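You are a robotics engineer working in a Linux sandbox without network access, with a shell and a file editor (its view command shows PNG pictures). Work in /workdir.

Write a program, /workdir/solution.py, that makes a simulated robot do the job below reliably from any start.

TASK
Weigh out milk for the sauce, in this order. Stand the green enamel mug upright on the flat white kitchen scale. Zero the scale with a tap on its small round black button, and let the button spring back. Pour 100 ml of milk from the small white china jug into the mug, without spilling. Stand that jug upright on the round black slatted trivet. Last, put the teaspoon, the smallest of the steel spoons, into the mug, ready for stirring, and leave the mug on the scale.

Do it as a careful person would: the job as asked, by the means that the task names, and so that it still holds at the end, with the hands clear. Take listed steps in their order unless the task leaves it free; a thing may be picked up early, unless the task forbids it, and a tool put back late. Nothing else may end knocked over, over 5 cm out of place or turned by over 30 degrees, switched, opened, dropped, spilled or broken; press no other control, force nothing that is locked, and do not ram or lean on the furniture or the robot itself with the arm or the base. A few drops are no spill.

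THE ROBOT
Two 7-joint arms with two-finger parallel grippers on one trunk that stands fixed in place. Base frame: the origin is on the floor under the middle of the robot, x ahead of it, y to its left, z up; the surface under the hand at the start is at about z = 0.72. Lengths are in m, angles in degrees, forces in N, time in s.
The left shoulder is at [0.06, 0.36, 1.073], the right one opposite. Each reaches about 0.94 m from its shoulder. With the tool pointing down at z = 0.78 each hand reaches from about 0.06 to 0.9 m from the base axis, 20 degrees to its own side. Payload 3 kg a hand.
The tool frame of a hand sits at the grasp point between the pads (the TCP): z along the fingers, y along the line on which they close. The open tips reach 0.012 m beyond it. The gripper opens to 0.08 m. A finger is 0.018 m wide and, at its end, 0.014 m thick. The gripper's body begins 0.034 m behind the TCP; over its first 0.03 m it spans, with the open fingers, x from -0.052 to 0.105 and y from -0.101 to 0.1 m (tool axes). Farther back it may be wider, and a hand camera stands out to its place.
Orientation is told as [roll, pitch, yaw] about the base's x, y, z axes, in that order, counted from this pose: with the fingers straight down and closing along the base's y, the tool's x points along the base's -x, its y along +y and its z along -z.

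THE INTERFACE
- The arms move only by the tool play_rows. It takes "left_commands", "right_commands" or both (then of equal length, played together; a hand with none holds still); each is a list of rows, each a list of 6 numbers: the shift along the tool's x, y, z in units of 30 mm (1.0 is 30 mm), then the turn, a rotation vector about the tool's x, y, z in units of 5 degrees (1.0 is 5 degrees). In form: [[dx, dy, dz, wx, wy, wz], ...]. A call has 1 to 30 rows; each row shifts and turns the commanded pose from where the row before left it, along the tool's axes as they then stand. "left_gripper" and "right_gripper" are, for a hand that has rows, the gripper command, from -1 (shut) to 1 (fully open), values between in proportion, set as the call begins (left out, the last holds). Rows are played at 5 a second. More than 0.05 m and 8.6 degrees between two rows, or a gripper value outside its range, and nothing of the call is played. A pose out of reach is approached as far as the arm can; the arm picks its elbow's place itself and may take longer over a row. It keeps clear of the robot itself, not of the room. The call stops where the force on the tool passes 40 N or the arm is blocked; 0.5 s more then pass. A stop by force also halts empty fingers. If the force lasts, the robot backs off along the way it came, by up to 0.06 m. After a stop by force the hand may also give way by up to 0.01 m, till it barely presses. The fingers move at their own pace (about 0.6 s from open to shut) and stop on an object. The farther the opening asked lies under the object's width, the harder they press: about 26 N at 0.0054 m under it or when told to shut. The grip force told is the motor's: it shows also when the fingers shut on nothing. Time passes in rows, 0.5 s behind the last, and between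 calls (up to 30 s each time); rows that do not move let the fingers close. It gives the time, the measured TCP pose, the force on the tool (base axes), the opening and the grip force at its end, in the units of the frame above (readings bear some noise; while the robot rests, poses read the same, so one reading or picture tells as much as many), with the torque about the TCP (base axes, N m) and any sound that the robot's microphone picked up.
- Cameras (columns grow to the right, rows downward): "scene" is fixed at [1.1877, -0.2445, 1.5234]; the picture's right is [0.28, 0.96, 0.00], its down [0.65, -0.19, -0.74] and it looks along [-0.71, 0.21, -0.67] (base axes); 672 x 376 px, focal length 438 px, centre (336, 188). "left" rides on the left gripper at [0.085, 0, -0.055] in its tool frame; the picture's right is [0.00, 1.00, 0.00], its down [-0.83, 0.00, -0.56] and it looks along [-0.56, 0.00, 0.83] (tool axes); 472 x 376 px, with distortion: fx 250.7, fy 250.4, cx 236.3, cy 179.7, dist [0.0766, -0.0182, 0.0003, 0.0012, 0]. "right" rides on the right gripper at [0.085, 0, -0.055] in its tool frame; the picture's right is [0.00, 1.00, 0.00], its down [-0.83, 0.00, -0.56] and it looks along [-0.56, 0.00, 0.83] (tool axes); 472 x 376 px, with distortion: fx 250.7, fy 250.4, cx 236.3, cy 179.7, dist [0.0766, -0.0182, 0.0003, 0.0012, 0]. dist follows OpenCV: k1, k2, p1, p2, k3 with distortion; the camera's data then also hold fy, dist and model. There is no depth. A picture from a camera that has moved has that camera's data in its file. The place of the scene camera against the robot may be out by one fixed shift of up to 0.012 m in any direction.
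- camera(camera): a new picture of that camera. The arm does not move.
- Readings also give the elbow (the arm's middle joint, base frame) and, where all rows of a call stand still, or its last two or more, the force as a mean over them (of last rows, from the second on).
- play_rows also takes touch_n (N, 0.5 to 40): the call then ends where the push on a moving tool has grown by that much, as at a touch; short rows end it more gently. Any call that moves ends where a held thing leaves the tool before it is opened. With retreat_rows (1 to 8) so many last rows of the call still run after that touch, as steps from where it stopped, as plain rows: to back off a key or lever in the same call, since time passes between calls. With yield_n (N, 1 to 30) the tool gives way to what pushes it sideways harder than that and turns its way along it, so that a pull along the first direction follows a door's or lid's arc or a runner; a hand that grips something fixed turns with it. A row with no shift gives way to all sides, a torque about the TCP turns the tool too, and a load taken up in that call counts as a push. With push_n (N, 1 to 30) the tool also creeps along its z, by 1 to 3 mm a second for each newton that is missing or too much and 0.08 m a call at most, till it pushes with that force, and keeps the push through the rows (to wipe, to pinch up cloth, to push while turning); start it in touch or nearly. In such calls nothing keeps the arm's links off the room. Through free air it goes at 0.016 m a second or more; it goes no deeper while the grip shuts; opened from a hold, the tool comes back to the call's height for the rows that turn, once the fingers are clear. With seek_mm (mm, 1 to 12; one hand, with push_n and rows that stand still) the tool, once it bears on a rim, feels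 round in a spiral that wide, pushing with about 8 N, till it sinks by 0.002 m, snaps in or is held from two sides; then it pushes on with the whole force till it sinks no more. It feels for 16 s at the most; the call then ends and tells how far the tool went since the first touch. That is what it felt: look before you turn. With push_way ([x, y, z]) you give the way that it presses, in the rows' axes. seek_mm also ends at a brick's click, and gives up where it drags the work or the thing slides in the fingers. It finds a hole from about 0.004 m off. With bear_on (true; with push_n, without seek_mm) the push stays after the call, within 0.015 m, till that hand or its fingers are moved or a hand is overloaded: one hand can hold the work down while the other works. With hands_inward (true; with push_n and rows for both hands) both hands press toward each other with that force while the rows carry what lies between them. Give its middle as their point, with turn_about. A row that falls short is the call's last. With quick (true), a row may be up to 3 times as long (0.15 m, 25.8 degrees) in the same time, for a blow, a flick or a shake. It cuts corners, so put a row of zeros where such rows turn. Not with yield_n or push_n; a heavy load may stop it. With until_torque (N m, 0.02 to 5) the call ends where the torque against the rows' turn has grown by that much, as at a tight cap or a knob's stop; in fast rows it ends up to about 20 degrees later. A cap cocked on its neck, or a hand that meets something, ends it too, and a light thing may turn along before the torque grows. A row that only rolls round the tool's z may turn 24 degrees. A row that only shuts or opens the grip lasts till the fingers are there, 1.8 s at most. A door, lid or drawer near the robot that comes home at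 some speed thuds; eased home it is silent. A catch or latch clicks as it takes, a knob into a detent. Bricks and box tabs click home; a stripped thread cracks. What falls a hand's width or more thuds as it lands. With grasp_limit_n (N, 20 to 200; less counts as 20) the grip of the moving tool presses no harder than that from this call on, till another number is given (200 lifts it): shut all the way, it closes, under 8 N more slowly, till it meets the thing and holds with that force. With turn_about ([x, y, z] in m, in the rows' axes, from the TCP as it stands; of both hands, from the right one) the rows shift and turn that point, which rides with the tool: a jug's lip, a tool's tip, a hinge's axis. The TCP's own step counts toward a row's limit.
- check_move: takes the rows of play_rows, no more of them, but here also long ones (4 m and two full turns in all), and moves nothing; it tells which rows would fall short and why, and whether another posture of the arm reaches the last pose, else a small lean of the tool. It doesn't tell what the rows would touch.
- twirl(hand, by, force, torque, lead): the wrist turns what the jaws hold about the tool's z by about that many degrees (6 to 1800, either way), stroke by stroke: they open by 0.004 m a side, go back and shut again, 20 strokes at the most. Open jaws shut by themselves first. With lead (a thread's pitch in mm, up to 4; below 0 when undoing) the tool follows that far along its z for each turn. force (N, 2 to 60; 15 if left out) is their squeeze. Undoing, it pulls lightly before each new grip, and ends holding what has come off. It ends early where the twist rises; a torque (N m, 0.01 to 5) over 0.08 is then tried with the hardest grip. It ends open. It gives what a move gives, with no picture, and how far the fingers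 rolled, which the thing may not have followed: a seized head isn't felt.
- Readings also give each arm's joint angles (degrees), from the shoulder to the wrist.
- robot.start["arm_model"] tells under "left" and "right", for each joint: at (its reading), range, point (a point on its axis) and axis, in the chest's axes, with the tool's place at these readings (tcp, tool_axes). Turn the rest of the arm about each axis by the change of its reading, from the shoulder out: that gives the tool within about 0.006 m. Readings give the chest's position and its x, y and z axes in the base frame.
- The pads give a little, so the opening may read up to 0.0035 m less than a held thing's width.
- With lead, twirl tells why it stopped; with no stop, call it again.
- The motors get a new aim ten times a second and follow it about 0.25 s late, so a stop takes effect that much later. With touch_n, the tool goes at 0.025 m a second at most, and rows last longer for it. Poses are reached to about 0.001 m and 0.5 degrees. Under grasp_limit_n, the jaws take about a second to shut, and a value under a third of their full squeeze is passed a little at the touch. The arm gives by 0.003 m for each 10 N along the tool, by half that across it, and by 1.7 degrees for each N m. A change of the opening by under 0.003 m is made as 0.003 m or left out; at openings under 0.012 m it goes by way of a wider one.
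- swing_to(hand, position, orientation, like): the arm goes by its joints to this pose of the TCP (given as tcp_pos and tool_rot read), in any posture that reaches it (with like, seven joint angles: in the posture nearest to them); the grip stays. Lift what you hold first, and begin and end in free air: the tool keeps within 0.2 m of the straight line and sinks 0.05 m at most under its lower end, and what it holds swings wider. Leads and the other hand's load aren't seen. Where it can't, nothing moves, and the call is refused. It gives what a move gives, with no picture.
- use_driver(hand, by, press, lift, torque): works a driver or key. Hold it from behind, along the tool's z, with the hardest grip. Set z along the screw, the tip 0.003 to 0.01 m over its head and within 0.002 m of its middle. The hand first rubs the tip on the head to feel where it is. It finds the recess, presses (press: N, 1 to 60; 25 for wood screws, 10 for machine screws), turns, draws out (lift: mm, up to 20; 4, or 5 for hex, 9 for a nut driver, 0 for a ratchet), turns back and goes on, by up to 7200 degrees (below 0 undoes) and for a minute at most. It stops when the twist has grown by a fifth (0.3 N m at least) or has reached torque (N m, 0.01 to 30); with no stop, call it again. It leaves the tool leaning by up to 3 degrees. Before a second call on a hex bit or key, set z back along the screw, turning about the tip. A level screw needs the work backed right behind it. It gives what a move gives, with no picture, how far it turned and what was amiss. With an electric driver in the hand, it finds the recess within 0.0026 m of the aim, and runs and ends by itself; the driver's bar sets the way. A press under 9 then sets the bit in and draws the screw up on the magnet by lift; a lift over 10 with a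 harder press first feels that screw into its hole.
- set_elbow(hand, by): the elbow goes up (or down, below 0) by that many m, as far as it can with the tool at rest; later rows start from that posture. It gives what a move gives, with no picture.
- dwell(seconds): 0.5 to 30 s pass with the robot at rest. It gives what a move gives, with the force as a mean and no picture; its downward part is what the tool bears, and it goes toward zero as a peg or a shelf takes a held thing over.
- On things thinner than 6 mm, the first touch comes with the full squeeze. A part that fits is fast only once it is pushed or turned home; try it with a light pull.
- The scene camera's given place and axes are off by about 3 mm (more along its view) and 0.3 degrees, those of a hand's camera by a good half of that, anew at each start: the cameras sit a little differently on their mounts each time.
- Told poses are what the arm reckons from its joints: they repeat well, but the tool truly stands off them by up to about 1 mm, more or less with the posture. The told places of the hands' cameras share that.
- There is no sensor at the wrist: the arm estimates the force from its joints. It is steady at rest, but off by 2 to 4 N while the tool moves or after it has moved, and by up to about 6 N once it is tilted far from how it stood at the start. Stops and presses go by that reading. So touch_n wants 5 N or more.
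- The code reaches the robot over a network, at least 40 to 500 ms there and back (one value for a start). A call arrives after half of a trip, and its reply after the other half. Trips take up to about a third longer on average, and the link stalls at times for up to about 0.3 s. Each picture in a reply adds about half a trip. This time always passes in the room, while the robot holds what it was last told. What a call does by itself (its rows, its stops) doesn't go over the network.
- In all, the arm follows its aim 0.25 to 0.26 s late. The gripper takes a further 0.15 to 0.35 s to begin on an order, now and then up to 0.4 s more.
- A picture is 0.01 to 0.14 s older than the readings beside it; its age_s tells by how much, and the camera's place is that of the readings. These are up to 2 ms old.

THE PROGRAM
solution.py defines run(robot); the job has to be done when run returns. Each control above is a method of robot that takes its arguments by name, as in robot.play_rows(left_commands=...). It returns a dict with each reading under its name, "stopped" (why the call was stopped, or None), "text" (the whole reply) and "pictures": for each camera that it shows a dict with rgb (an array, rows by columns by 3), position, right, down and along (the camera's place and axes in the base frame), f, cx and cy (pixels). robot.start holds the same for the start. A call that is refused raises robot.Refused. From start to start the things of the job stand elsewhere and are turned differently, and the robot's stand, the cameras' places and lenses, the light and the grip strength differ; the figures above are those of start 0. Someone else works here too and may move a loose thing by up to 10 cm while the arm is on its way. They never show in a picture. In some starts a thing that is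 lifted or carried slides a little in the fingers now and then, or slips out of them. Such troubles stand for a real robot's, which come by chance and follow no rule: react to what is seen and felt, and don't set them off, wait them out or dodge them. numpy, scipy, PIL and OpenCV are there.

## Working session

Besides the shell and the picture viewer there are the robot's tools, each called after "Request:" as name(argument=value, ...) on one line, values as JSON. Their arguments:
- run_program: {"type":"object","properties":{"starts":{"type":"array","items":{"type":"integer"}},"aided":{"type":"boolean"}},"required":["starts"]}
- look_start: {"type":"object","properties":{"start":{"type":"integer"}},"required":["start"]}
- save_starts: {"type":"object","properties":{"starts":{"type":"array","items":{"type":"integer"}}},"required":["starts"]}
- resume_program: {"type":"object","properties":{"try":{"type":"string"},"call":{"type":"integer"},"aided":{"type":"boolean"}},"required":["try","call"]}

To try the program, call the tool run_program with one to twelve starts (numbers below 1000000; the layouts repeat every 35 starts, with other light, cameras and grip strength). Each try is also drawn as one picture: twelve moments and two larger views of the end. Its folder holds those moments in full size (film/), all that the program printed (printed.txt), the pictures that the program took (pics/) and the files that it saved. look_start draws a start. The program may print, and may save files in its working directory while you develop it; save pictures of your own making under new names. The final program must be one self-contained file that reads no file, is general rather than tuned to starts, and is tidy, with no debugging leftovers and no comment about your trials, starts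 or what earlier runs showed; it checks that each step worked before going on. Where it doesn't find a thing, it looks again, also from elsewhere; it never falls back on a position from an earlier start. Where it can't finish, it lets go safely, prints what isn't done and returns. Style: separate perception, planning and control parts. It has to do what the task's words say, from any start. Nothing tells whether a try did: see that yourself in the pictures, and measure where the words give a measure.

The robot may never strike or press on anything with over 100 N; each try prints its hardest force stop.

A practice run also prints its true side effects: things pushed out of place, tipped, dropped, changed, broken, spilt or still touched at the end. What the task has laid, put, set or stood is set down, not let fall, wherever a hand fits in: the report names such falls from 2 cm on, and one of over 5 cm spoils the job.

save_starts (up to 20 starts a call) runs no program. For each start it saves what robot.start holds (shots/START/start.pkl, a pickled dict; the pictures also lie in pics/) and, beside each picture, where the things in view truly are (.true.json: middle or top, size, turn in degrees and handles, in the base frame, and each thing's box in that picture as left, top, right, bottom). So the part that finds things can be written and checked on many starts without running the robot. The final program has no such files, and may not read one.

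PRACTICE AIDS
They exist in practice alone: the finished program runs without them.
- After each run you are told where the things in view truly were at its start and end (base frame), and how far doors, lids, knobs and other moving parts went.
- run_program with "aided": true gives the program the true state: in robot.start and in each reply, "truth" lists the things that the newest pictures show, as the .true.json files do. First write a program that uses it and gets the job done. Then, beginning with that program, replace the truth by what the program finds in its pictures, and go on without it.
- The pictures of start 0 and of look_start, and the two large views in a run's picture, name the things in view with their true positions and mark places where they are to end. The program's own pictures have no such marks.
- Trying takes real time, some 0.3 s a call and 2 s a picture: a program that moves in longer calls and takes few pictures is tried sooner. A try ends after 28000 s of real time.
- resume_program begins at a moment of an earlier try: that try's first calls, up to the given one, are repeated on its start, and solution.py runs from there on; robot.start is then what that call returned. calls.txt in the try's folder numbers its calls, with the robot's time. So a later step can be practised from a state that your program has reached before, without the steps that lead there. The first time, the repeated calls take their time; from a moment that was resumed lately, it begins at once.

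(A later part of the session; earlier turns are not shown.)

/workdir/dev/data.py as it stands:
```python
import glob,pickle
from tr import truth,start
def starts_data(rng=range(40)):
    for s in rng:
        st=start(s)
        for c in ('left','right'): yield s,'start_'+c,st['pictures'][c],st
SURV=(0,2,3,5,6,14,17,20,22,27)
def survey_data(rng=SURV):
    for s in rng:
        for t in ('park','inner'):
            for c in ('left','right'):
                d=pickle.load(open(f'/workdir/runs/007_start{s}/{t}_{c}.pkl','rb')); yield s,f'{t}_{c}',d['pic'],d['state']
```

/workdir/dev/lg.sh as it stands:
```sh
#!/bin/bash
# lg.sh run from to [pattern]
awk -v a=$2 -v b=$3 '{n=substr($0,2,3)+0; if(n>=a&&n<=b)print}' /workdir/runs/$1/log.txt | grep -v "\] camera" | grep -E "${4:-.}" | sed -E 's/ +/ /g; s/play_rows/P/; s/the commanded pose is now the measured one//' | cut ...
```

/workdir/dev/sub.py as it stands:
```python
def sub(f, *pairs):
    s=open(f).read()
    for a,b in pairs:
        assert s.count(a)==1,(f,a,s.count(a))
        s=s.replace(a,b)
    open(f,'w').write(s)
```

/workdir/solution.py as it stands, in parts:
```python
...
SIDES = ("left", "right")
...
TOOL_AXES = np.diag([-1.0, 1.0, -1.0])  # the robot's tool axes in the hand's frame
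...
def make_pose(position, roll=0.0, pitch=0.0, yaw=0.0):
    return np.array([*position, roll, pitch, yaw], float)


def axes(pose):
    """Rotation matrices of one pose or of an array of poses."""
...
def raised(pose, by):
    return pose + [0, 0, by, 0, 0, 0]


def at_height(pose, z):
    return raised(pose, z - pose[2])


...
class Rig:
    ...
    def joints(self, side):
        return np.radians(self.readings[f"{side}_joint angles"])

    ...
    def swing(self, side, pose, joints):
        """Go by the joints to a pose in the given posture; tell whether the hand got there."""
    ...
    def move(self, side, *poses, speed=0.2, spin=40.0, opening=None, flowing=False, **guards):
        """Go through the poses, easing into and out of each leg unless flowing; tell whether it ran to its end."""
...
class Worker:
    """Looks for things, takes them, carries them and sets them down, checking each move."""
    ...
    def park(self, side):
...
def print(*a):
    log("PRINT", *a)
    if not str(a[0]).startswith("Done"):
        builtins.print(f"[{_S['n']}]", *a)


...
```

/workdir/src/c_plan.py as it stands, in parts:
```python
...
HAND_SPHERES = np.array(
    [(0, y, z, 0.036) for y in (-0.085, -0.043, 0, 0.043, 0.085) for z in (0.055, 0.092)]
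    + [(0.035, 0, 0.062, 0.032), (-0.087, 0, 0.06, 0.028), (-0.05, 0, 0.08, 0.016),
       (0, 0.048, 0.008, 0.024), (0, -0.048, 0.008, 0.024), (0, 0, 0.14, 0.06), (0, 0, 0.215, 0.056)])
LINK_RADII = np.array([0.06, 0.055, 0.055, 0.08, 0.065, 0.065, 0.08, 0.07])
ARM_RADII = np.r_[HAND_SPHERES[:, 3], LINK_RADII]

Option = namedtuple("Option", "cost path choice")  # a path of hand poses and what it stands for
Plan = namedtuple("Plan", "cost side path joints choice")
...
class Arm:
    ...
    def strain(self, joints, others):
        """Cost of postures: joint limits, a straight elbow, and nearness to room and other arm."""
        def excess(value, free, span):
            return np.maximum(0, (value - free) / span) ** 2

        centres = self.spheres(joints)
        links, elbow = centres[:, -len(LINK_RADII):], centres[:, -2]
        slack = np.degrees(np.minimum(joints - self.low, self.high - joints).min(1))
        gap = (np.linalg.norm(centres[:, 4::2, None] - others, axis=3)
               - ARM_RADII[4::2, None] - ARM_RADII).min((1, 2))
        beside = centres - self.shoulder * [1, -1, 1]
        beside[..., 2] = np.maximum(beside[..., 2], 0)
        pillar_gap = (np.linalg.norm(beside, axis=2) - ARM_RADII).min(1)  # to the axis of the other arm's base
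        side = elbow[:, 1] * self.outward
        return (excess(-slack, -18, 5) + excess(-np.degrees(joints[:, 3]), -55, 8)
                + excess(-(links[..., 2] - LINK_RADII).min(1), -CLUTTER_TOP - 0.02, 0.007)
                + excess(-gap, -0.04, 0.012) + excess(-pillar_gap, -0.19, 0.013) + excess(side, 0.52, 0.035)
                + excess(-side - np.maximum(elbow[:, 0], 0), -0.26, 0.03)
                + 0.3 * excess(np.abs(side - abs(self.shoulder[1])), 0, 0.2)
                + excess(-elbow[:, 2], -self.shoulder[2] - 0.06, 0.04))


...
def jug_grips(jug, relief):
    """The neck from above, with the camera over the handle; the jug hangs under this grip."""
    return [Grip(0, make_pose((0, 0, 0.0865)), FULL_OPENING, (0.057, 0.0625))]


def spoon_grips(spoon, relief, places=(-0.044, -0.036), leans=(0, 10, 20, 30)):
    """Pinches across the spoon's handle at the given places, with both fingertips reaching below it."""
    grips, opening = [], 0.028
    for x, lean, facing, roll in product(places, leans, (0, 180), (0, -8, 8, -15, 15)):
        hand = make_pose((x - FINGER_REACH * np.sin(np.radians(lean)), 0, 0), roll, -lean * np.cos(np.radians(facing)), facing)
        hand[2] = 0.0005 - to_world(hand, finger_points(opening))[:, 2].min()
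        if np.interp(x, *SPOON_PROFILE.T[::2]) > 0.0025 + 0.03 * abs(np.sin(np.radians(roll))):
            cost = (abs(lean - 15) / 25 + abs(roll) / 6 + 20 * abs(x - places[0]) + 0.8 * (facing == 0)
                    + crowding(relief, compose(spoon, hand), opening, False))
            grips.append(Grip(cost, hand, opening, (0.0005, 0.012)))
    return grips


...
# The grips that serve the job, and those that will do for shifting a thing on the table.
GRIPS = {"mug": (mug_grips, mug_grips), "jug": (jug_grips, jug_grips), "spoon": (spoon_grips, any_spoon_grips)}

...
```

```bash
cd /workdir && cat build.sh && cat dev/wrap.py && W=260 dev/lg.sh 014_start52 276 281; W=260 dev/lg.sh 014_start41 260 265
```

```text
#!/bin/bash
# build.sh dev | final
cd /workdir
if [ "$1" = dev ]; then cat src/*.py dev/truthlib.py dev/wrap.py > solution.py; else cat src/*.py > solution.py; fi
python -c "import ast;ast.parse(open('solution.py').read())" && wc -l solution.py


# ---------------------------------------------------------------- development logging
import pickle, time as _time, traceback, builtins
np.set_printoptions(precision=4, suppress=True, linewidth=250)
MAXCALLS = 520
Job.ATTEMPTS = 5
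_LOG, _META, _S = [], [], {"n": 0, "truth": {}, "t": 0, "tag": ""}


def log(*a):
    _LOG.append(f"[{_S['n']:3d} {_S['t']:6.1f}] " + " ".join(str(x) for x in a))


def print(*a):
    log("PRINT", *a)
    if not str(a[0]).startswith("Done"):
        builtins.print(f"[{_S['n']}]", *a)


def _true(kind):
    t = _S["truth"].get(TRUE_NAMES[kind])
    if t is None:
        return None
    try:
        return true_jug(t) if kind == "jug" and t.get("tilt", 0) > 0.5 and "handles" in t else true_pose(_S["truth"], kind)
    except Exception:
        return None


def _err(kind, pose):
    t = _true(kind)
    if t is None or pose is None:
        return "notruth"
    return f"err {((pose[:3] - t[:3]) * 1000).round(1)} {wrap(pose[3:] - t[3:]).round(1)} tilt {_S['truth'][TRUE_NAMES[kind]].get('tilt')}"


_call0 = Rig._call
def _call(self, control, **k):
    _S["n"] += 1
    if _S["n"] == MAXCALLS:
        raise Unfinished("DEV call cap")
    try:
        r = _call0(self, control, **k)
    except Exception as e:
        log(control, "REFUSED", str(e)[:300])
        raise
    _S["t"] = self.readings["t"]
    side = k.get("hand") or k.get("camera") or ("left" if "left_commands" in k else "right")
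    if control == "camera":
        _S["truth"] = {}
        for t in r.get("truth") or []:
            if "centre" in t or t["name"] not in _S["truth"]:
                _S["truth"][t["name"]] = t
        _META.append({"n": _S["n"], "side": side, "pic": {a: b for a, b in r["pictures"][side].items() if a != "rgb"},
                      "pose": self.pose(side), "width": self.width(side), "truth": _S["truth"],
                      "poses": {s: self.pose(s) for s in SIDES}, "joints": {s: self.joints(s) for s in SIDES},
                      "things": dict(_S["job"].things) if "job" in _S else {}, "load": _S["job"].worker.load and tuple(map(lambda x: tuple(x) if isinstance(x, Grip) else x, _S["job"].worker.load))})
        log("camera", side)
    else:
        extra = {a: b for a, b in k.items() if "commands" not in a and a not in ("position", "orientation", "like", "hand")}
        log(control, side, len(k.get(side + "_commands", [])), extra, "->", self.pose(side).round(4).tolist(), "w", self.width(side), "g", self.readings[side + "_grasp_force"],
            "F", self.readings[side + "_force"], "q", np.degrees(self.joints(side)).round().astype(int).tolist(),
            ("STOP " + str(r["stopped"])[:150]) if r["stopped"] else "", *[f"{a}={r[a]}" for a in r if "sound" in a and r[a]])
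    return r
Rig._call = _call

_move0 = Rig.move
def _move(self, side, *poses, **k):
    ok = _move0(self, side, *poses, **k)
    if not ok:
        log("  move short", (self.pose(side) - poses[-1]).round(4))
    return ok
Rig.move = _move

_adopt0 = Scene._adopt
def _adopt(self, kind, s, bar):
    log("  SEE", kind, round(float(s.score), 2), None if s.pose is None else s.pose.round(4), _err(kind, s.pose))
    return _adopt0(self, kind, s, bar)
Scene._adopt = _adopt

_hold0 = fit_hold
def fit_hold(kind, view, hand, hold, margin):
    s = _hold0(kind, view, hand, hold, margin)
    log("  HOLD", kind, round(float(s.score), 2), s.pose.round(4), _err(kind, compose(hand, invert(s.pose))))
    return s

_inpl0 = Scene.in_place
def _inpl(self, kind, view):
    r = _inpl0(self, kind, view)
    log("  INPLACE", kind, r, np.round(glimpse(kind, view, self.things[kind]), 2), _err(kind, self.things[kind]))
    return r
Scene.in_place = _inpl

_read0 = Display.read
def _read(self, view, scale):
    g = _read0(self, view, scale)
    log("  READ", g)
    return g
Display.read = _read

_enter0 = Worker.enter
def _enter(self, plans):
    p = _enter0(self, plans)
    log("  PLAN", p.side, round(p.cost, 1), "of", len(plans), p.choice.hand.round(3) if isinstance(p.choice, Grip) else "", np.degrees(p.joints[0]).round())
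    return p
Worker.enter = _enter

_init0 = Job.__init__
def _init(self, robot):
    _S["job"] = self
    _init0(self, robot)
Job.__init__ = _init

_run0 = run
def run(robot):
    t0 = _time.process_time()
    try:
        _run0(robot)
    except Exception:
        builtins.print(traceback.format_exc()[-1500:]); log(traceback.format_exc())
    finally:
        builtins.print("left:", list(_S["job"].steps), "milk", _S["job"].milk, "t", _S["t"], "calls", _S["n"], "cpu", round(_time.process_time() - t0))
        open("log.txt", "w").write("\n".join(_LOG) + "\n")
        pickle.dump(_META, open("meta.pkl", "wb"))
[276 415.0] swing_to REFUSED it found no way there; nothing moved
[277 415.0] swing_to REFUSED it found no way there; nothing moved
[278 420.0] swing_to right 0 {} -> [0.2985, 0.3404, 0.9993, 0.2, 20.0, 172.1] w 0.0799 g 0.1 F [-0.6, -1.2, -2.2] q [42, 51, 55, 73, -60, 81, -73] 
[278 420.0] PLAN right 6.5 of 35 [ -0.05 0. 0.015 0. 20. 180. ] [ 40. 52. 57. 73. -62. 82. -72.]
[279 422.4] P right 7 {'right_gripper': -0.24880952380952392} -> [0.3011, 0.348, 0.9564, 0.1, 20.1, 172.1] w 0.0301 g 0.0 F [-0.2, -0.3, -0.1] q [35, 69, 76, 71, -84, 91, -69] 
[279 422.4] move short [-0.0072 -0.0212 0.1215 0.1 0.1 0.1241]
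[280 422.4] SEE spoon 0.81 [ 0.3583 0.362 0.72 0. -0. -8.092 ] err [ 1.3 -1. 3. ] [0. 0. 0.9] tilt 13
[280 422.4] PRINT Trying again: the hand did not get to the spoon.
[281 424.1] P right 5 {} -> [0.2985, 0.3408, 0.9996, 0.0, 20.2, 172.1] w 0.0301 g 0.0 F [-1.1, -0.7, -1.1] q [34, 65, 77, 72, -81, 94, -70] 
[260 511.0] P left 7 {} -> [0.6165, 0.202, 1.0, 0.0, 24.1, 28.2] w 0.0799 g 0.0 F [-1.0, -2.4, 2.8] q [-5, 21, 18, 101, 9, 78, 38] 
[261 513.3] swing_to left 0 {} -> [0.36, 0.4505, 1.1301, -20.0, 13.9, 0.2] w 0.0799 g 0.1 F [-1.0, -2.0, 2.3] q [-8, -32, -14, 139, 7, 92, -17] 
[262 516.2] swing_to right 0 {} -> [0.2303, 0.3266, 0.9995, -0.1, 10.0, 177.9] w 0.0799 g 0.0 F [-0.4, -0.4, 0.2] q [44, 40, 46, 84, -40, 70, -80] 
[262 516.2] PLAN right 4.6 of 37 [ -0.048 0. 0.014 0. 10. 180. ] [ 44. 40. 47. 84. -41. 70. -80.]
[263 519.1] P right 7 {'right_gripper': -0.24880952380952392} -> [0.2305, 0.3266, 0.9542, -0.1, 10.0, 177.8] w 0.03 g 0.0 F [-0.8, -0.2, -0.4] q [29, 72, 84, 83, -81, 90, -67] 
[263 519.1] move short [ 0.0001 0.0002 0.1203 -0.1 0. -0.2416]
[264 519.1] SEE spoon 0.65 [ 0.2735 0.3232 0.72 0. -0. -4.681 ] err [-5.5 0.2 3. ] [0. 0. 0.3] tilt 176
[264 519.1] PRINT Trying again: the hand did not get to the spoon.
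[265 522.1] P right 5 {} -> [0.2305, 0.3265, 1.0005, -0.1, 10.0, 177.8] w 0.03 g 0.2 F [-1.9, -1.2, -1.1] q [29, 70, 87, 81, -79, 94, -68] 
```

```bash
cd /workdir && cp solution.py /tmp/solution_014.py && cat src/*.py > solution.py && cat >> solution.py <<'EOF'


def run(robot):
    w = Worker(robot); rig = w.rig
    def check(side, *poses):
        rows = []
        steps = [rig.aims[side]] + list(poses)
        for before, after in zip(steps, steps[1:]):
            tool = axes(before) @ TOOL_AXES
            turn = Rotation.from_matrix(tool.T @ axes(after) @ TOOL_AXES).as_rotvec(degrees=True)
            rows.append(np.r_[(after[:3] - before[:3]) @ tool / 0.03, turn / 5].tolist())
        r = robot.check_move(**{f"{side}_commands": rows})
        print(side, {k: v for k, v in r.items() if k != "pictures"})
    for s in SIDES: w.park(s)
    for pose, q in (([0.2985, 0.3404, 0.9993, 0.2, 20.0, 172.1], [42, 51, 55, 73, -60, 81, -73]), ([0.2303, 0.3266, 0.9995, -0.1, 10.0, 177.9], [44, 40, 46, 84, -40, 70, -80])):
        pose = np.array(pose)
        print(rig.swing("right", pose, np.radians(q)))
        check("right", *[raised(pose, -0.03 * i) for i in range(1, 7)])
        r = robot.play_rows(right_commands=[[0, 0, 0.5, 0, 0, 0]] * 6); rig.readings.update(r); rig.aims["right"] = rig.pose("right")
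        print(r["text"][:1200])
        rig.move("right", pose)
    w.park("right")
    grasp = make_pose((0.28, -0.324, 0.8065), yaw=-101)
    arm = w.planner.arms["left"]
    for q in ([41, 55, 42, 70, -44, 56, -7], [31, 65, 60, 70, -64, 66, 0]):
        print(rig.swing("left", at_height(grasp, 1.0), np.radians(q)), np.degrees(rig.joints("left")).round())
        check("left", *[at_height(grasp, z) for z in (0.97, 0.94, 0.91, 0.88, 0.85, 0.82, 0.80)])
        print(rig.move("left", at_height(grasp, 0.85), speed=0.1), rig.pose("left"), np.degrees(rig.joints("left")).round())
        rig.move("left", at_height(grasp, 1.0))
    w.park("left")
EOF
```

```text
(no output)
```

Request:
run_program(starts=[11], aided=true)

```text
start 11: the program ran to its end; ended at 39 s after 20 calls; force stops 0; side effects: none; picture: runs/016_start11/film.png
truly, at the start (base frame, m): enamel mug middle [0.307, 0.062, 0.76], turned -26.0 degrees; kitchen scale pan top [0.643, 0.095, 0.738], turned -90.0 degrees; kitchen scale tare button middle [0.539, 0.04, 0.739], slid to -0.0 (shut 0.0, open 0.002); milk jug middle [0.283, -0.307, 0.77], turned 79.0 degrees; trivet top [0.44, -0.31, 0.738], turned -180.0 degrees; teaspoon middle [0.418, 0.213, 0.727], turned -58.0 degrees; serving spoon middle [0.66, 0.25, 0.731], turned 180.0 degrees; ladle middle [0.66, 0.35, 0.764], turned 180.0 degrees; kitchen scale middle [0.625, 0.095, 0.729], turned -90.0 degrees; bowl of boiled managu middle [0.655, -0.45, 0.76], turned 180.0 degrees; salt dish middle [0.685, -0.27, 0.743], turned 180.0 degrees; trivet middle [0.44, -0.31, 0.729], turned -180.0 degrees; pestle middle [0.775, 0.08, 0.739], turned -85.0 degrees; groundnut bowl middle [0.575, -0.1, 0.754], turned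 180.0 degrees; mortar middle [0.725, -0.125, 0.765], turned 180.0 degrees; lid middle [0.835, -0.515, 0.823], turned -100.0 degrees
truly, at the end (base frame, m): enamel mug middle [0.307, 0.062, 0.76], turned -26.0 degrees; kitchen scale pan top [0.643, 0.095, 0.738], turned -90.0 degrees; kitchen scale tare button middle [0.539, 0.04, 0.739], slid to -0.0 (shut 0.0, open 0.002); milk jug middle [0.283, -0.307, 0.77], turned 79.0 degrees; trivet top [0.44, -0.31, 0.738], turned -180.0 degrees; teaspoon middle [0.418, 0.213, 0.727], turned -58.0 degrees; trivet middle [0.44, -0.31, 0.729], turned -180.0 degrees
truly, parts that move: kitchen scale tare button slides from 0 (shut) to 2 (open) mm: -0 at the start, -0 to -0 on the way, -0 at the end
[0.643, 0.095, 0.738], 'size': [0.146, 0.14], 'yaw': -90.0}, {'name': 'kitchen scale tare button', 'centre': [0.539, 0.04, 0.739], 'handles': [[0.539, 0.04, 0.741]], 'moves': 'slides', 'axis': [0.0, 0.0, -1.0], 'now': -0.0, 'shut_open': [0.0, 0.002]}, {'name': 'milk jug', 'centre': [0.283, -0.307, 0.77], 'size': [0.115, 0.075, 0.1], 'yaw': 79.0, 'tilt': 0, 'foot_top_z': [0.72, 0.82], 'handles': [[0.294, -0.255, 0.784]]}, {'name': 'trivet', 'top': [0.44, -0.31, 0.738], 'size': [0.122, 0.122], 'yaw': -180.0}, {'name': 'teaspoon', 'centre': [0.418, 0.213, 0.727], 'size': [0.14, 0.029, 0.014], 'yaw': -58.0, 'tilt': 0, 'foot_top_z': [0.72, 0.734], 'handles': [[0.408, 0.229, 0.727]]}, {'name': 'trivet', 'centre': [0.44, -0.31, 0.729], 'size': [0.18, 0.18, 0.018], 'yaw': -180.0, 'tilt': 0, 'foot_top_z': [0.72, 0.738]}, {'name': 'groundnut bowl', 'centre': [0.575, -0.1, 0.754], 'size': [0.15, 0.148, 0.068], 'yaw': 180.0, 'tilt': 0, 'foot_top_z': [0.72, 0.788]}]}
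True [   0.2794   -0.324     0.8498   -0.2       0.     -101.    ] [ 42.  54.  41.  82. -38.  58.  -9.]
True [ 30.  55.  66.  77. -50.  79.  -6.]
left {'stopped': None, 'text': 'every row is in reach', 'every row is in reach': '', 'truth': [{'name': 'enamel mug', 'centre': [0.307, 0.062, 0.76], 'size': [0.118, 0.086, 0.08], 'yaw': -26.0, 'tilt': 0, 'foot_top_z': [0.72, 0.8], 'handles': [[0.358, 0.037, 0.771]]}, {'name': 'kitchen scale pan', 'top': [0.643, 0.095, 0.738], 'size': [0.146, 0.14], 'yaw': -90.0}, {'name': 'kitchen scale tare button', 'centre': [0.539, 0.04, 0.739], 'handles': [[0.539, 0.04, 0.741]], 'moves': 'slides', 'axis': [0.0, 0.0, -1.0], 'now': -0.0, 'shut_open': [0.0, 0.002]}, {'name': 'milk jug', 'centre': [0.283, -0.307, 0.77], 'size': [0.115, 0.075, 0.1], 'yaw': 79.0, 'tilt': 0, 'foot_top_z': [0.72, 0.82], 'handles': [[0.294, -0.255, 0.784]]}, {'name': 'trivet', 'top': [0.44, -0.31, 0.738], 'size': [0.122, 0.122], 'yaw': -180.0}, {'name': 'teaspoon', 'centre': [0.418, 0.213, 0.727], 'size': [0.14, 0.029, 0.014], 'yaw': -58.0, 'tilt': 0, 'foot_top_z': [0.72, 0.734], 'handles': [[0.408, 0.229, 0.727]]}, {'name': 'trivet', 'centre': [0.44, -0.31, 0.729], 'size': [0.18, 0.18, 0.018], 'yaw': -180.0, 'tilt': 0, 'foot_top_z': [0.72, 0.738]}, {'name': 'groundnut bowl', 'centre': [0.575, -0.1, 0.754], 'size': [0.15, 0.148, 0.068], 'yaw': 180.0, 'tilt': 0, 'foot_top_z': [0.72, 0.788]}]}
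True [ 2.796e-01 -3.239e-01  8.499e-01  0.000e+00 -1.000e-01 -1.010e+02] [ 32.  64.  58.  81. -57.  66.  -2.]
```

```bash
cd /workdir && sed "s/'truth': .*//" runs/016_start11/printed.txt | cut -c1-700
```

```text
True
right {'stopped': None, 'text': 'right hand would fall short: row 2, 3, 4, 5, 6 (row 2: the arm would meet the other arm; short by 0.01 m and 0.0 degrees; another posture of the arm reaches the last pose)', 'right hand would fall short': 'row 2, 3, 4, 5, 6 (row 2: the arm would meet the other arm; short by 0.01 m and 0.0 degrees; another posture of the arm reaches the last pose)', 
t: 8.7
left_tcp_pos: [0.36, 0.4499, 1.1299]
left_tool_rot: [-20.1, 14.1, 0.0]
left_force: [1.2, 1.0, 0.4]
left_moment: [-0.04, -0.03, 0.09]
left_gripper_width: 0.08
left_grasp_force: 0.0
left_joint angles: [-7.2, -32.0, -14.9, 138.5, 6.8, 92.2, -17.0]
left_elbow: [-0.0409, 0.3689, 1.3832]
right_tcp_pos: [0.3288, 0.3363, 0.9144]
right_tool_rot: [0.3, 19.8, 171.9]
right_force: [-1.8, 0.1, 0.6]
right_moment: [0.01, -0.02, 0.1]
right_gripper_width: 0.08
right_grasp_force: 0.0
right_joint angles: [41.5, 55.6, 48.7, 74.7, -62.3, 73.2, -72.1]
right_elbow: [0.237, -0.1201, 1.2061]
right joints allow a turn about the tool's z of: [200.0, -140.0]
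chest position: [-0.0, -0.0001, 1.073]
chest axes: [[1.0, 0.0, 0.0001], [0.0, 1.0, 0.0], [-0.0001, 0.0, 1.0]]
True
right {'stopped': None, 'text': 'right hand would fall short: row 2, 3, 4, 5, 6 (row 2: the arm would meet the other arm; short by 0.02 m and 0.0 degrees; another posture of the arm reaches the last pose)', 'right hand would fall short': 'row 2, 3, 4, 5, 6 (row 2: the arm would meet the other arm; short by 0.02 m and 0.0 degrees; another posture of the arm reaches the last pose)', 
t: 15.2
left_tcp_pos: [0.3602, 0.4499, 1.1299]
left_tool_rot: [-20.1, 14.1, 0.0]
left_force: [2.2, 0.0, -0.9]
left_moment: [0.06, 0.2, -0.14]
left_gripper_width: 0.08
left_grasp_force: 0.1
left_joint angles: [-7.2, -32.0, -14.9, 138.5, 6.8, 92.2, -17.0]
left_elbow: [-0.0409, 0.3689, 1.3832]
right_tcp_pos: [0.2446, 0.3261, 0.9184]
right_tool_rot: [-0.1, 9.9, 177.9]
right_force: [-3.1, -0.5, 0.1]
right_moment: [0.07, -0.14, 0.01]
right_gripper_width: 0.08
right_grasp_force: 0.0
right_joint angles: [27.4, 79.5, 86.8, 83.7, -88.4, 91.8, -67.3]
right_elbow: [0.2989, -0.1438, 1.126]
right hand out of reach, approached as far as the arm can: row 6 (row 6: the arm would meet the other arm; short by 0.008 m and 0.0 degrees)
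right joints allow a turn about the tool's z of: [30.0, 0.0]
chest position: [0.0002, 0.0, 1.073]
chest axes: [[1.0, 0.0, -0.0001], [0.0, 1.0, 0.0], [0.0001, 0.0, 1.0]]
True [ 39.  44.  48.  78. -33.  72. -12.]
left {'stopped': None, 'text': 'every row is in reach', 'every row is in reach': '', 
True [   0.2794   -0.324     0.8498   -0.2       0.     -101.    ] [ 42.  54.  41.  82. -38.  58.  -9.]
True [ 30.  55.  66.  77. -50.  79.  -6.]
left {'stopped': None, 'text': 'every row is in reach', 'every row is in reach': '', 
True [ 2.796e-01 -3.239e-01  8.499e-01  0.000e+00 -1.000e-01 -1.010e+02] [ 32.  64.  58.  81. -57.  66.  -2.]
```

```bash
cd /workdir && grep -h "PRINT Trying" runs/01[2-4]*/log.txt | sed 's/.*PRINT//' | sort | uniq -c | sort -rn; grep -l "did not get through" runs/01[2-4]*/log.txt
```

```text
     15  Trying again: the arms find no way there.
     11  Trying again: the mug is not in view.
      7  Trying again: the spoon slipped out.
      7  Trying again: the fingers missed the spoon.
      5  Trying again: the hand did not get to the spoon.
      3  Trying again: the mug is not where it was.
      3  Trying again: the jug slipped out.
      2  Trying again: the trivet is not where it was.
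      2  Trying again: the spoon is not in view.
      2  Trying again: the mug is not under the jug.
      2  Trying again: the jug is not where it was.
      1  Trying again: the mug slipped out.
      1  Trying again: the jug is not in view.
```

```bash
cd /workdir/dev && python - <<'EOF'
from sub import sub
sub('../src/c_plan.py',
("""        beside = centres - self.shoulder * [1, -1, 1]
        beside[..., 2] = np.maximum(beside[..., 2], 0)
        pillar_gap = (np.linalg.norm(beside, axis=2) - ARM_RADII).min(1)  # to the axis of the other arm's base
""","""        beside = centres[:, WRIST:] - self.shoulder * [1, -1, 1]
        beside[..., 2] = np.maximum(beside[..., 2], 0)
        pillar_gap = (np.linalg.norm(beside, axis=2) - ARM_RADII[WRIST:]).min(1)  # to the other arm's base axis
"""),
("excess(-pillar_gap, -0.19, 0.013)","excess(-pillar_gap, -0.18, 0.013)"),
("""ARM_RADII = np.r_[HAND_SPHERES[:, 3], LINK_RADII]
""","""ARM_RADII = np.r_[HAND_SPHERES[:, 3], LINK_RADII]
WRIST = len(HAND_SPHERES) - 2  # the first of the spheres behind the gripper
"""),
("""def spoon_grips(spoon""","""def any_jug_grips(jug, relief):
    neck = jug_grips(jug, relief)[0]
    hands = [make_pose(neck.hand[:3], 0, pitch, facing) for pitch, facing in product((0, -18, 18), (0, 180))]
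    return [neck._replace(hand=hand, cost=abs(hand[4]) / 12 + hand[5] / 180) for hand in hands]


def spoon_grips(spoon"""),
('''GRIPS = {"mug": (mug_grips, mug_grips), "jug": (jug_grips, jug_grips), "spoon": (spoon_grips, any_spoon_grips)}''',
 '''GRIPS = {"mug": (mug_grips, mug_grips), "jug": (jug_grips, any_jug_grips), "spoon": (spoon_grips, any_spoon_grips)}'''))
EOF
(OMP_NUM_THREADS=1 python t_plan.py t $(seq 0 2 34) > /tmp/p0.txt 2>&1 &) ; OMP_NUM_THREADS=1 python t_plan.py t $(seq 1 2 34) > /tmp/p1.txt 2>&1; sleep 20; sort -n /tmp/p0.txt /tmp/p1.txt | cut -c1-260
```

```text
0 [0.775 0.095] mug l1.8/r4.0 look ['l0.0', 'l0.6', 'l0.6'] tap l0.8/r0.8 [-11.   0.  50.] jug l3.6/NONE wr5.6 tNONE spoon l2.9/NONE [  0.  20. 180.] 62 5s
1 [0.625 0.095] mug l2.1/r1.8 look ['l0.0', 'l0.6', 'l0.6'] tap l0.8/r0.6 [-11.   0.  50.] jug l2.3/r2.3 wr5.6 tNONE wl5.4 tr5.7 spoon l6.5/r5.8 [  0.  -0. 180.] 68 8s
2 [0.725 0.145] mug l1.5/NONE look ['l0.0', 'l0.6', 'l0.6'] tap l0.8/r0.8 [-11.   0.   0.] jug l8.9/NONE (stop 12 l4.4/r3.3 [0.0, 0.0, 0.09, 0.0, 0.0, 0.0] 10s) l2.5/NONE wr5.6 tl4.7 spoon l2.8/r3.8 [  0.  20. 180.] 62 18s
3 [0.825 0.045] mug l2.4/NONE look ['l0.0', 'l0.6', 'l0.6'] tap l2.0/r1.4 [-18.   0.  70.] jug l3.8/NONE wr5.5 tNONE spoon l4.2/NONE [  0.  10. 180.] 62 6s
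4 [0.625 0.145] mug l2.2/r1.9 look ['l0.0', 'l0.6', 'l0.6'] tap l0.8/r0.6 [-11.   0.  50.] jug l2.4/r2.6 wr5.6 tNONE wl5.5 tr3.8 spoon l5.9/NONE [  0.  30. 180.] 56 8s
5 [0.625 0.145] mug l1.6/r1.6 look ['l0.0', 'l0.6', 'l0.6'] tap l0.8/r0.6 [-11.   0.  50.] jug l2.6/r2.6 wr5.6 tNONE wl5.5 tr6.5 spoon l26.3/NONE (stop 12 l10.1/r18.7 [0.02, 0.0, 0.02, 15.0, 30.0, 0.0] 20s) l3.2/r2.9 [  0.  20. 180.] 62 29s
6 [0.625 0.195] mug l4.3/r2.9 look ['l0.0', 'l0.6', 'l0.6'] tap l0.8/r0.8 [-11.   0.  60.] jug l4.4/r3.5 wr6.0 tl2.0 wl5.6 tr4.0 spoon NONE/NONE (stop 12 l6.9/NONE [-0.0, 0.0, 0.02, 0.0, 30.0, 0.0] 20s) l3.0/r4.5 [  0.  20. 180.] 62 28s
7 [0.625 0.145] mug l1.8/r1.7 look ['l0.0', 'l0.6', 'l0.6'] tap l0.8/r0.6 [-11.   0.  50.] jug l2.7/r3.2 wr5.6 tNONE wl5.5 tr10.3 spoon l9.5/r5.0 [  0.  30. 180.] 56 8s
8 [0.825 0.045] mug l1.6/NONE look ['l0.0', 'l0.6', 'l0.6'] tap l2.0/r1.4 [-18.   0.  70.] jug l4.5/NONE wr5.6 tNONE spoon l3.0/NONE [  0.  20. 180.] 62 5s
9 [0.725 0.045] mug l2.0/r2.0 look ['l0.0', 'l0.6', 'l0.6'] tap l0.8/r0.6 [-11.   0.  20.] jug l3.6/r3.4 wr5.6 tNONE wl5.2 tr4.7 spoon l2.7/r3.2 [  0.  20. 180.] 62 9s
10 [0.625 0.145] mug l2.3/r2.3 look ['l0.0', 'l0.6', 'l0.6'] tap l0.8/r0.6 [-11.   0.  50.] jug l3.3/r4.4 wr5.6 tl3.6 wl5.5 tr4.0 spoon l3.8/NONE [  0.  30. 180.] 56 8s
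11 [0.625 0.095] mug l2.2/r2.2 look ['l0.0', 'l0.6', 'l0.6'] tap l0.8/r0.6 [-11.   0.  50.] jug l6.8/NONE (stop 12 l4.9/NONE [0.0, 0.0, 0.09, 0.0, -18.0, 0.0] 9s) wr5.6 tl4.2 spoon l9.5/r7.0 (stop 12 l5.2/r4.2 [-0.01, 0.0, 0.01, 0.0, 10.0, 180.0] 19s) l4.2/r2.
12 [0.675 0.095] mug l1.9/r1.9 look ['l0.0', 'l0.6', 'l0.6'] tap l0.8/r0.7 [-11.   0.  50.] jug l2.5/r2.5 wr5.6 tNONE wl5.3 tr4.2 spoon l10.1/NONE (stop 12 l5.4/NONE [-0.01, 0.0, 0.01, 0.0, -10.0, 180.0] 20s) l3.1/r3.4 [  0.  20. 180.] 56 28s
13 [0.625 0.145] mug l2.3/r4.0 look ['l0.0', 'l0.6', 'l0.6'] tap l0.8/r0.6 [-11.   0.  50.] jug l4.5/r4.3 wr5.6 tl2.3 wl5.5 tr4.8 spoon l3.4/r4.0 [  0.  20. 180.] 62 9s
14 [0.625 0.195] mug l1.6/r1.6 look ['l0.0', 'l0.6', 'l0.6'] tap l0.8/r0.7 [-11.   0.  50.] jug l4.0/r3.1 wr6.0 tNONE wl5.6 tr4.4 spoon l9.6/NONE (stop 12 l4.6/r10.7 [-0.01, 0.0, 0.01, 0.0, 20.0, 180.0] 20s) l3.0/r3.0 [  0.  30. 180.] 56 29s
15 [0.675 0.195] mug l3.6/r5.7 look ['l0.0', 'l0.6', 'l0.6'] tap l0.7/r0.8 [-11.   0.   0.] jug l2.6/NONE wr5.6 tNONE spoon NONE/NONE (stop 12 l7.0/NONE [-0.0, 0.0, 0.02, 0.0, 30.0, 0.0] 19s) l2.7/r3.7 [  0.  20. 180.] 56 25s
16 [0.675 0.095] mug l2.1/r2.4 look ['l0.0', 'l0.6', 'l0.6'] tap l0.8/r0.7 [-11.   0.  50.] jug l2.8/r3.1 wr5.6 tNONE wl5.3 tr4.1 spoon l8.2/NONE (stop 12 l6.8/r5.0 [-0.01, 0.0, 0.01, 0.0, -10.0, 180.0] 19s) l3.6/r3.1 [  0.  20. 180.] 62 27s
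17 [0.625 0.095] mug l2.5/r2.5 look ['l0.0', 'l0.6', 'l0.6'] tap l0.8/r0.6 [-11.   0.  50.] jug l2.8/r5.7 wr5.6 tNONE wl5.4 tr3.8 spoon l12.2/NONE (stop 12 l6.4/NONE [-0.01, 0.0, 0.01, 0.0, -20.0, 180.0] 18s) l2.8/r3.2 [  0.  20. 180.] 62 27s
18 [0.675 0.145] mug l2.3/r2.4 look ['l0.0', 'l0.6', 'l0.6'] tap l0.8/r0.7 [-11.   0.  50.] jug l3.1/r4.3 wr5.6 tNONE wl5.4 tr7.2 spoon l10.0/NONE (stop 12 l5.8/NONE [-0.01, 0.0, 0.01, 0.0, 20.0, 0.0] 19s) l2.8/r3.4 [  0.  20. 180.] 56 28s
19 [0.725 0.145] mug l2.0/NONE look ['l0.0', 'l0.6', 'l0.6'] tap l0.8/r0.8 [-11.   0.   0.] jug l2.3/NONE wr5.6 tNONE spoon l2.8/NONE [  0.  20. 180.] 56 6s
20 [0.775 0.095] mug l1.5/NONE look ['l0.0', 'l0.6', 'l0.6'] tap l0.8/r0.8 [-11.   0.  50.] jug NONE/NONE (stop 12 NONE/r3.6 [0.0, 0.0, 0.09, 0.0, 0.0, 0.0] 8s) l2.1/NONE wr5.6 tNONE spoon l2.8/NONE [  0.  20. 180.] 62 14s
21 [0.625 0.195] mug l2.6/r2.8 look ['l0.0', 'l0.6', 'l0.6'] tap l0.8/r0.7 [-11.   0.  50.] jug l3.5/r3.0 wr6.0 tl2.0 wl5.6 tNONE spoon l7.4/NONE (stop 12 l7.4/NONE [0.02, 0.0, 0.01, 0.0, -20.0, 180.0] 18s) [  0.  10. 180.] 68 24s
22 [0.625 0.095] mug l2.8/r2.2 look ['l0.0', 'l0.6', 'l0.6'] tap l0.8/r0.6 [-11.   0.  50.] jug l3.2/r4.1 wr5.6 tNONE wl5.4 tr9.9 spoon l8.8/r29.4 (stop 12 l4.5/r8.7 [-0.01, 0.0, 0.01, 0.0, 20.0, 180.0] 17s) l3.0/r3.6 [  0.  20. 180.] 62 27s
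23 [0.625 0.195] mug l1.6/r1.8 look ['l0.0', 'l0.6', 'l0.6'] tap l0.8/r0.7 [-11.   0.  50.] jug l3.3/r3.5 wr5.6 tNONE wl5.6 tr5.8 spoon l12.1/NONE (stop 12 l6.5/NONE [-0.0, 0.0, 0.02, 0.0, 30.0, 0.0] 17s) l2.9/r3.3 [  0.  20. 180.] 62 26s
24 [0.625 0.195] mug l2.9/r2.4 look ['l0.0', 'l0.6', 'l0.6'] tap l0.8/r0.7 [-11.   0.  50.] jug l2.9/r2.8 wr5.6 tl2.8 wl5.6 tr3.6 spoon l3.8/r5.6 [  0.  20. 180.] 62 8s
25 [0.625 0.195] mug l2.3/r2.5 look ['l0.0', 'l0.6', 'l0.6'] tap l0.8/r0.7 [-11.   0.  50.] jug l3.4/r8.8 wr5.6 tNONE wl5.6 tNONE spoon NONE/NONE (stop 12 l6.9/NONE [0.02, 0.0, 0.02, 0.0, 30.0, 0.0] 18s) l2.9/r3.3 [  0.  20. 180.] 62 27s
26 [0.625 0.145] mug l1.9/r2.0 look ['l0.0', 'l0.6', 'l0.6'] tap l0.8/r0.6 [-11.   0.  50.] jug l2.9/r11.7 wr5.6 tNONE wl5.5 tr6.3 spoon l3.3/r3.6 [  0.  20. 180.] 56 9s
27 [0.825 0.145] mug l1.8/NONE look ['l0.0', 'l0.6', 'l0.6'] tap l1.9/r2.3 [  11.   14. -100.] jug l2.2/NONE wr5.6 tNONE spoon l2.6/NONE [  0.  20. 180.] 62 5s
28 [0.625 0.145] mug l2.9/r2.9 look ['l0.0', 'l0.6', 'l0.6'] tap l0.8/r0.6 [-11.   0.  50.] jug l6.6/r3.1 wr5.6 tNONE wl5.5 tr9.2 spoon l9.6/NONE (stop 12 l6.3/NONE [-0.01, 0.0, 0.01, 0.0, 20.0, 0.0] 18s) l2.8/r3.2 [  0.  20. 180.] 62 27s
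29 [0.625 0.195] mug l2.7/r4.8 look ['l0.0', 'l0.6', 'l0.6'] tap l0.8/r0.7 [-11.   0.  50.] jug l3.1/r4.2 wr5.6 tl2.5 wl5.6 tr5.3 spoon NONE/NONE (stop 12 l7.7/NONE [0.02, 0.0, 0.02, 0.0, 30.0, 0.0] 18s) l2.9/r3.3 [  0.  20. 180.] 62 26s
30 [0.675 0.145] mug l2.7/r2.9 look ['l0.0', 'l0.6', 'l0.6'] tap l0.8/r0.7 [-11.   0.  50.] jug l2.5/r2.4 wr5.6 tl2.1 wl5.4 tr6.7 spoon l3.7/NONE [  0.  20. 180.] 56 7s
31 [0.675 0.145] mug l1.9/r2.0 look ['l0.0', 'l0.6', 'l0.6'] tap l0.8/r0.7 [-11.   0.  50.] jug l2.1/r2.1 wr5.6 tNONE wl5.4 tr2.5 spoon NONE/NONE (stop 12 l6.5/NONE [-0.0, 0.0, 0.02, 0.0, 30.0, 0.0] 20s) l2.8/r3.4 [  0.  20. 180.] 56 29s
32 [0.625 0.145] mug l2.5/r2.2 look ['l0.0', 'l0.6', 'l0.6'] tap l0.8/r0.6 [-11.   0.  50.] jug l3.4/r10.2 wr5.6 tNONE wl5.5 tr7.0 spoon l3.1/r3.6 [  0.  20. 180.] 56 9s
33 [0.725 0.145] mug l2.8/NONE look ['l0.0', 'l0.6', 'l0.6'] tap l0.8/r0.8 [-11.   0.   0.] jug l2.7/NONE wr5.6 tNONE spoon l7.7/NONE (stop 12 l7.8/r11.7 [-0.01, 0.0, 0.02, 8.0, 10.0, 180.0] 21s) [  0. -20.   0.] 62 26s
34 [0.675 0.195] mug l2.2/NONE look ['l0.0', 'l0.6', 'l0.6'] tap l0.7/r0.8 [-11.   0.   0.] jug l2.9/NONE wr5.6 tNONE spoon l5.1/NONE [  0.  30. 180.] 56 5s
```

```bash
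cd /workdir && ./build.sh dev
```

```text
2022 solution.py
```

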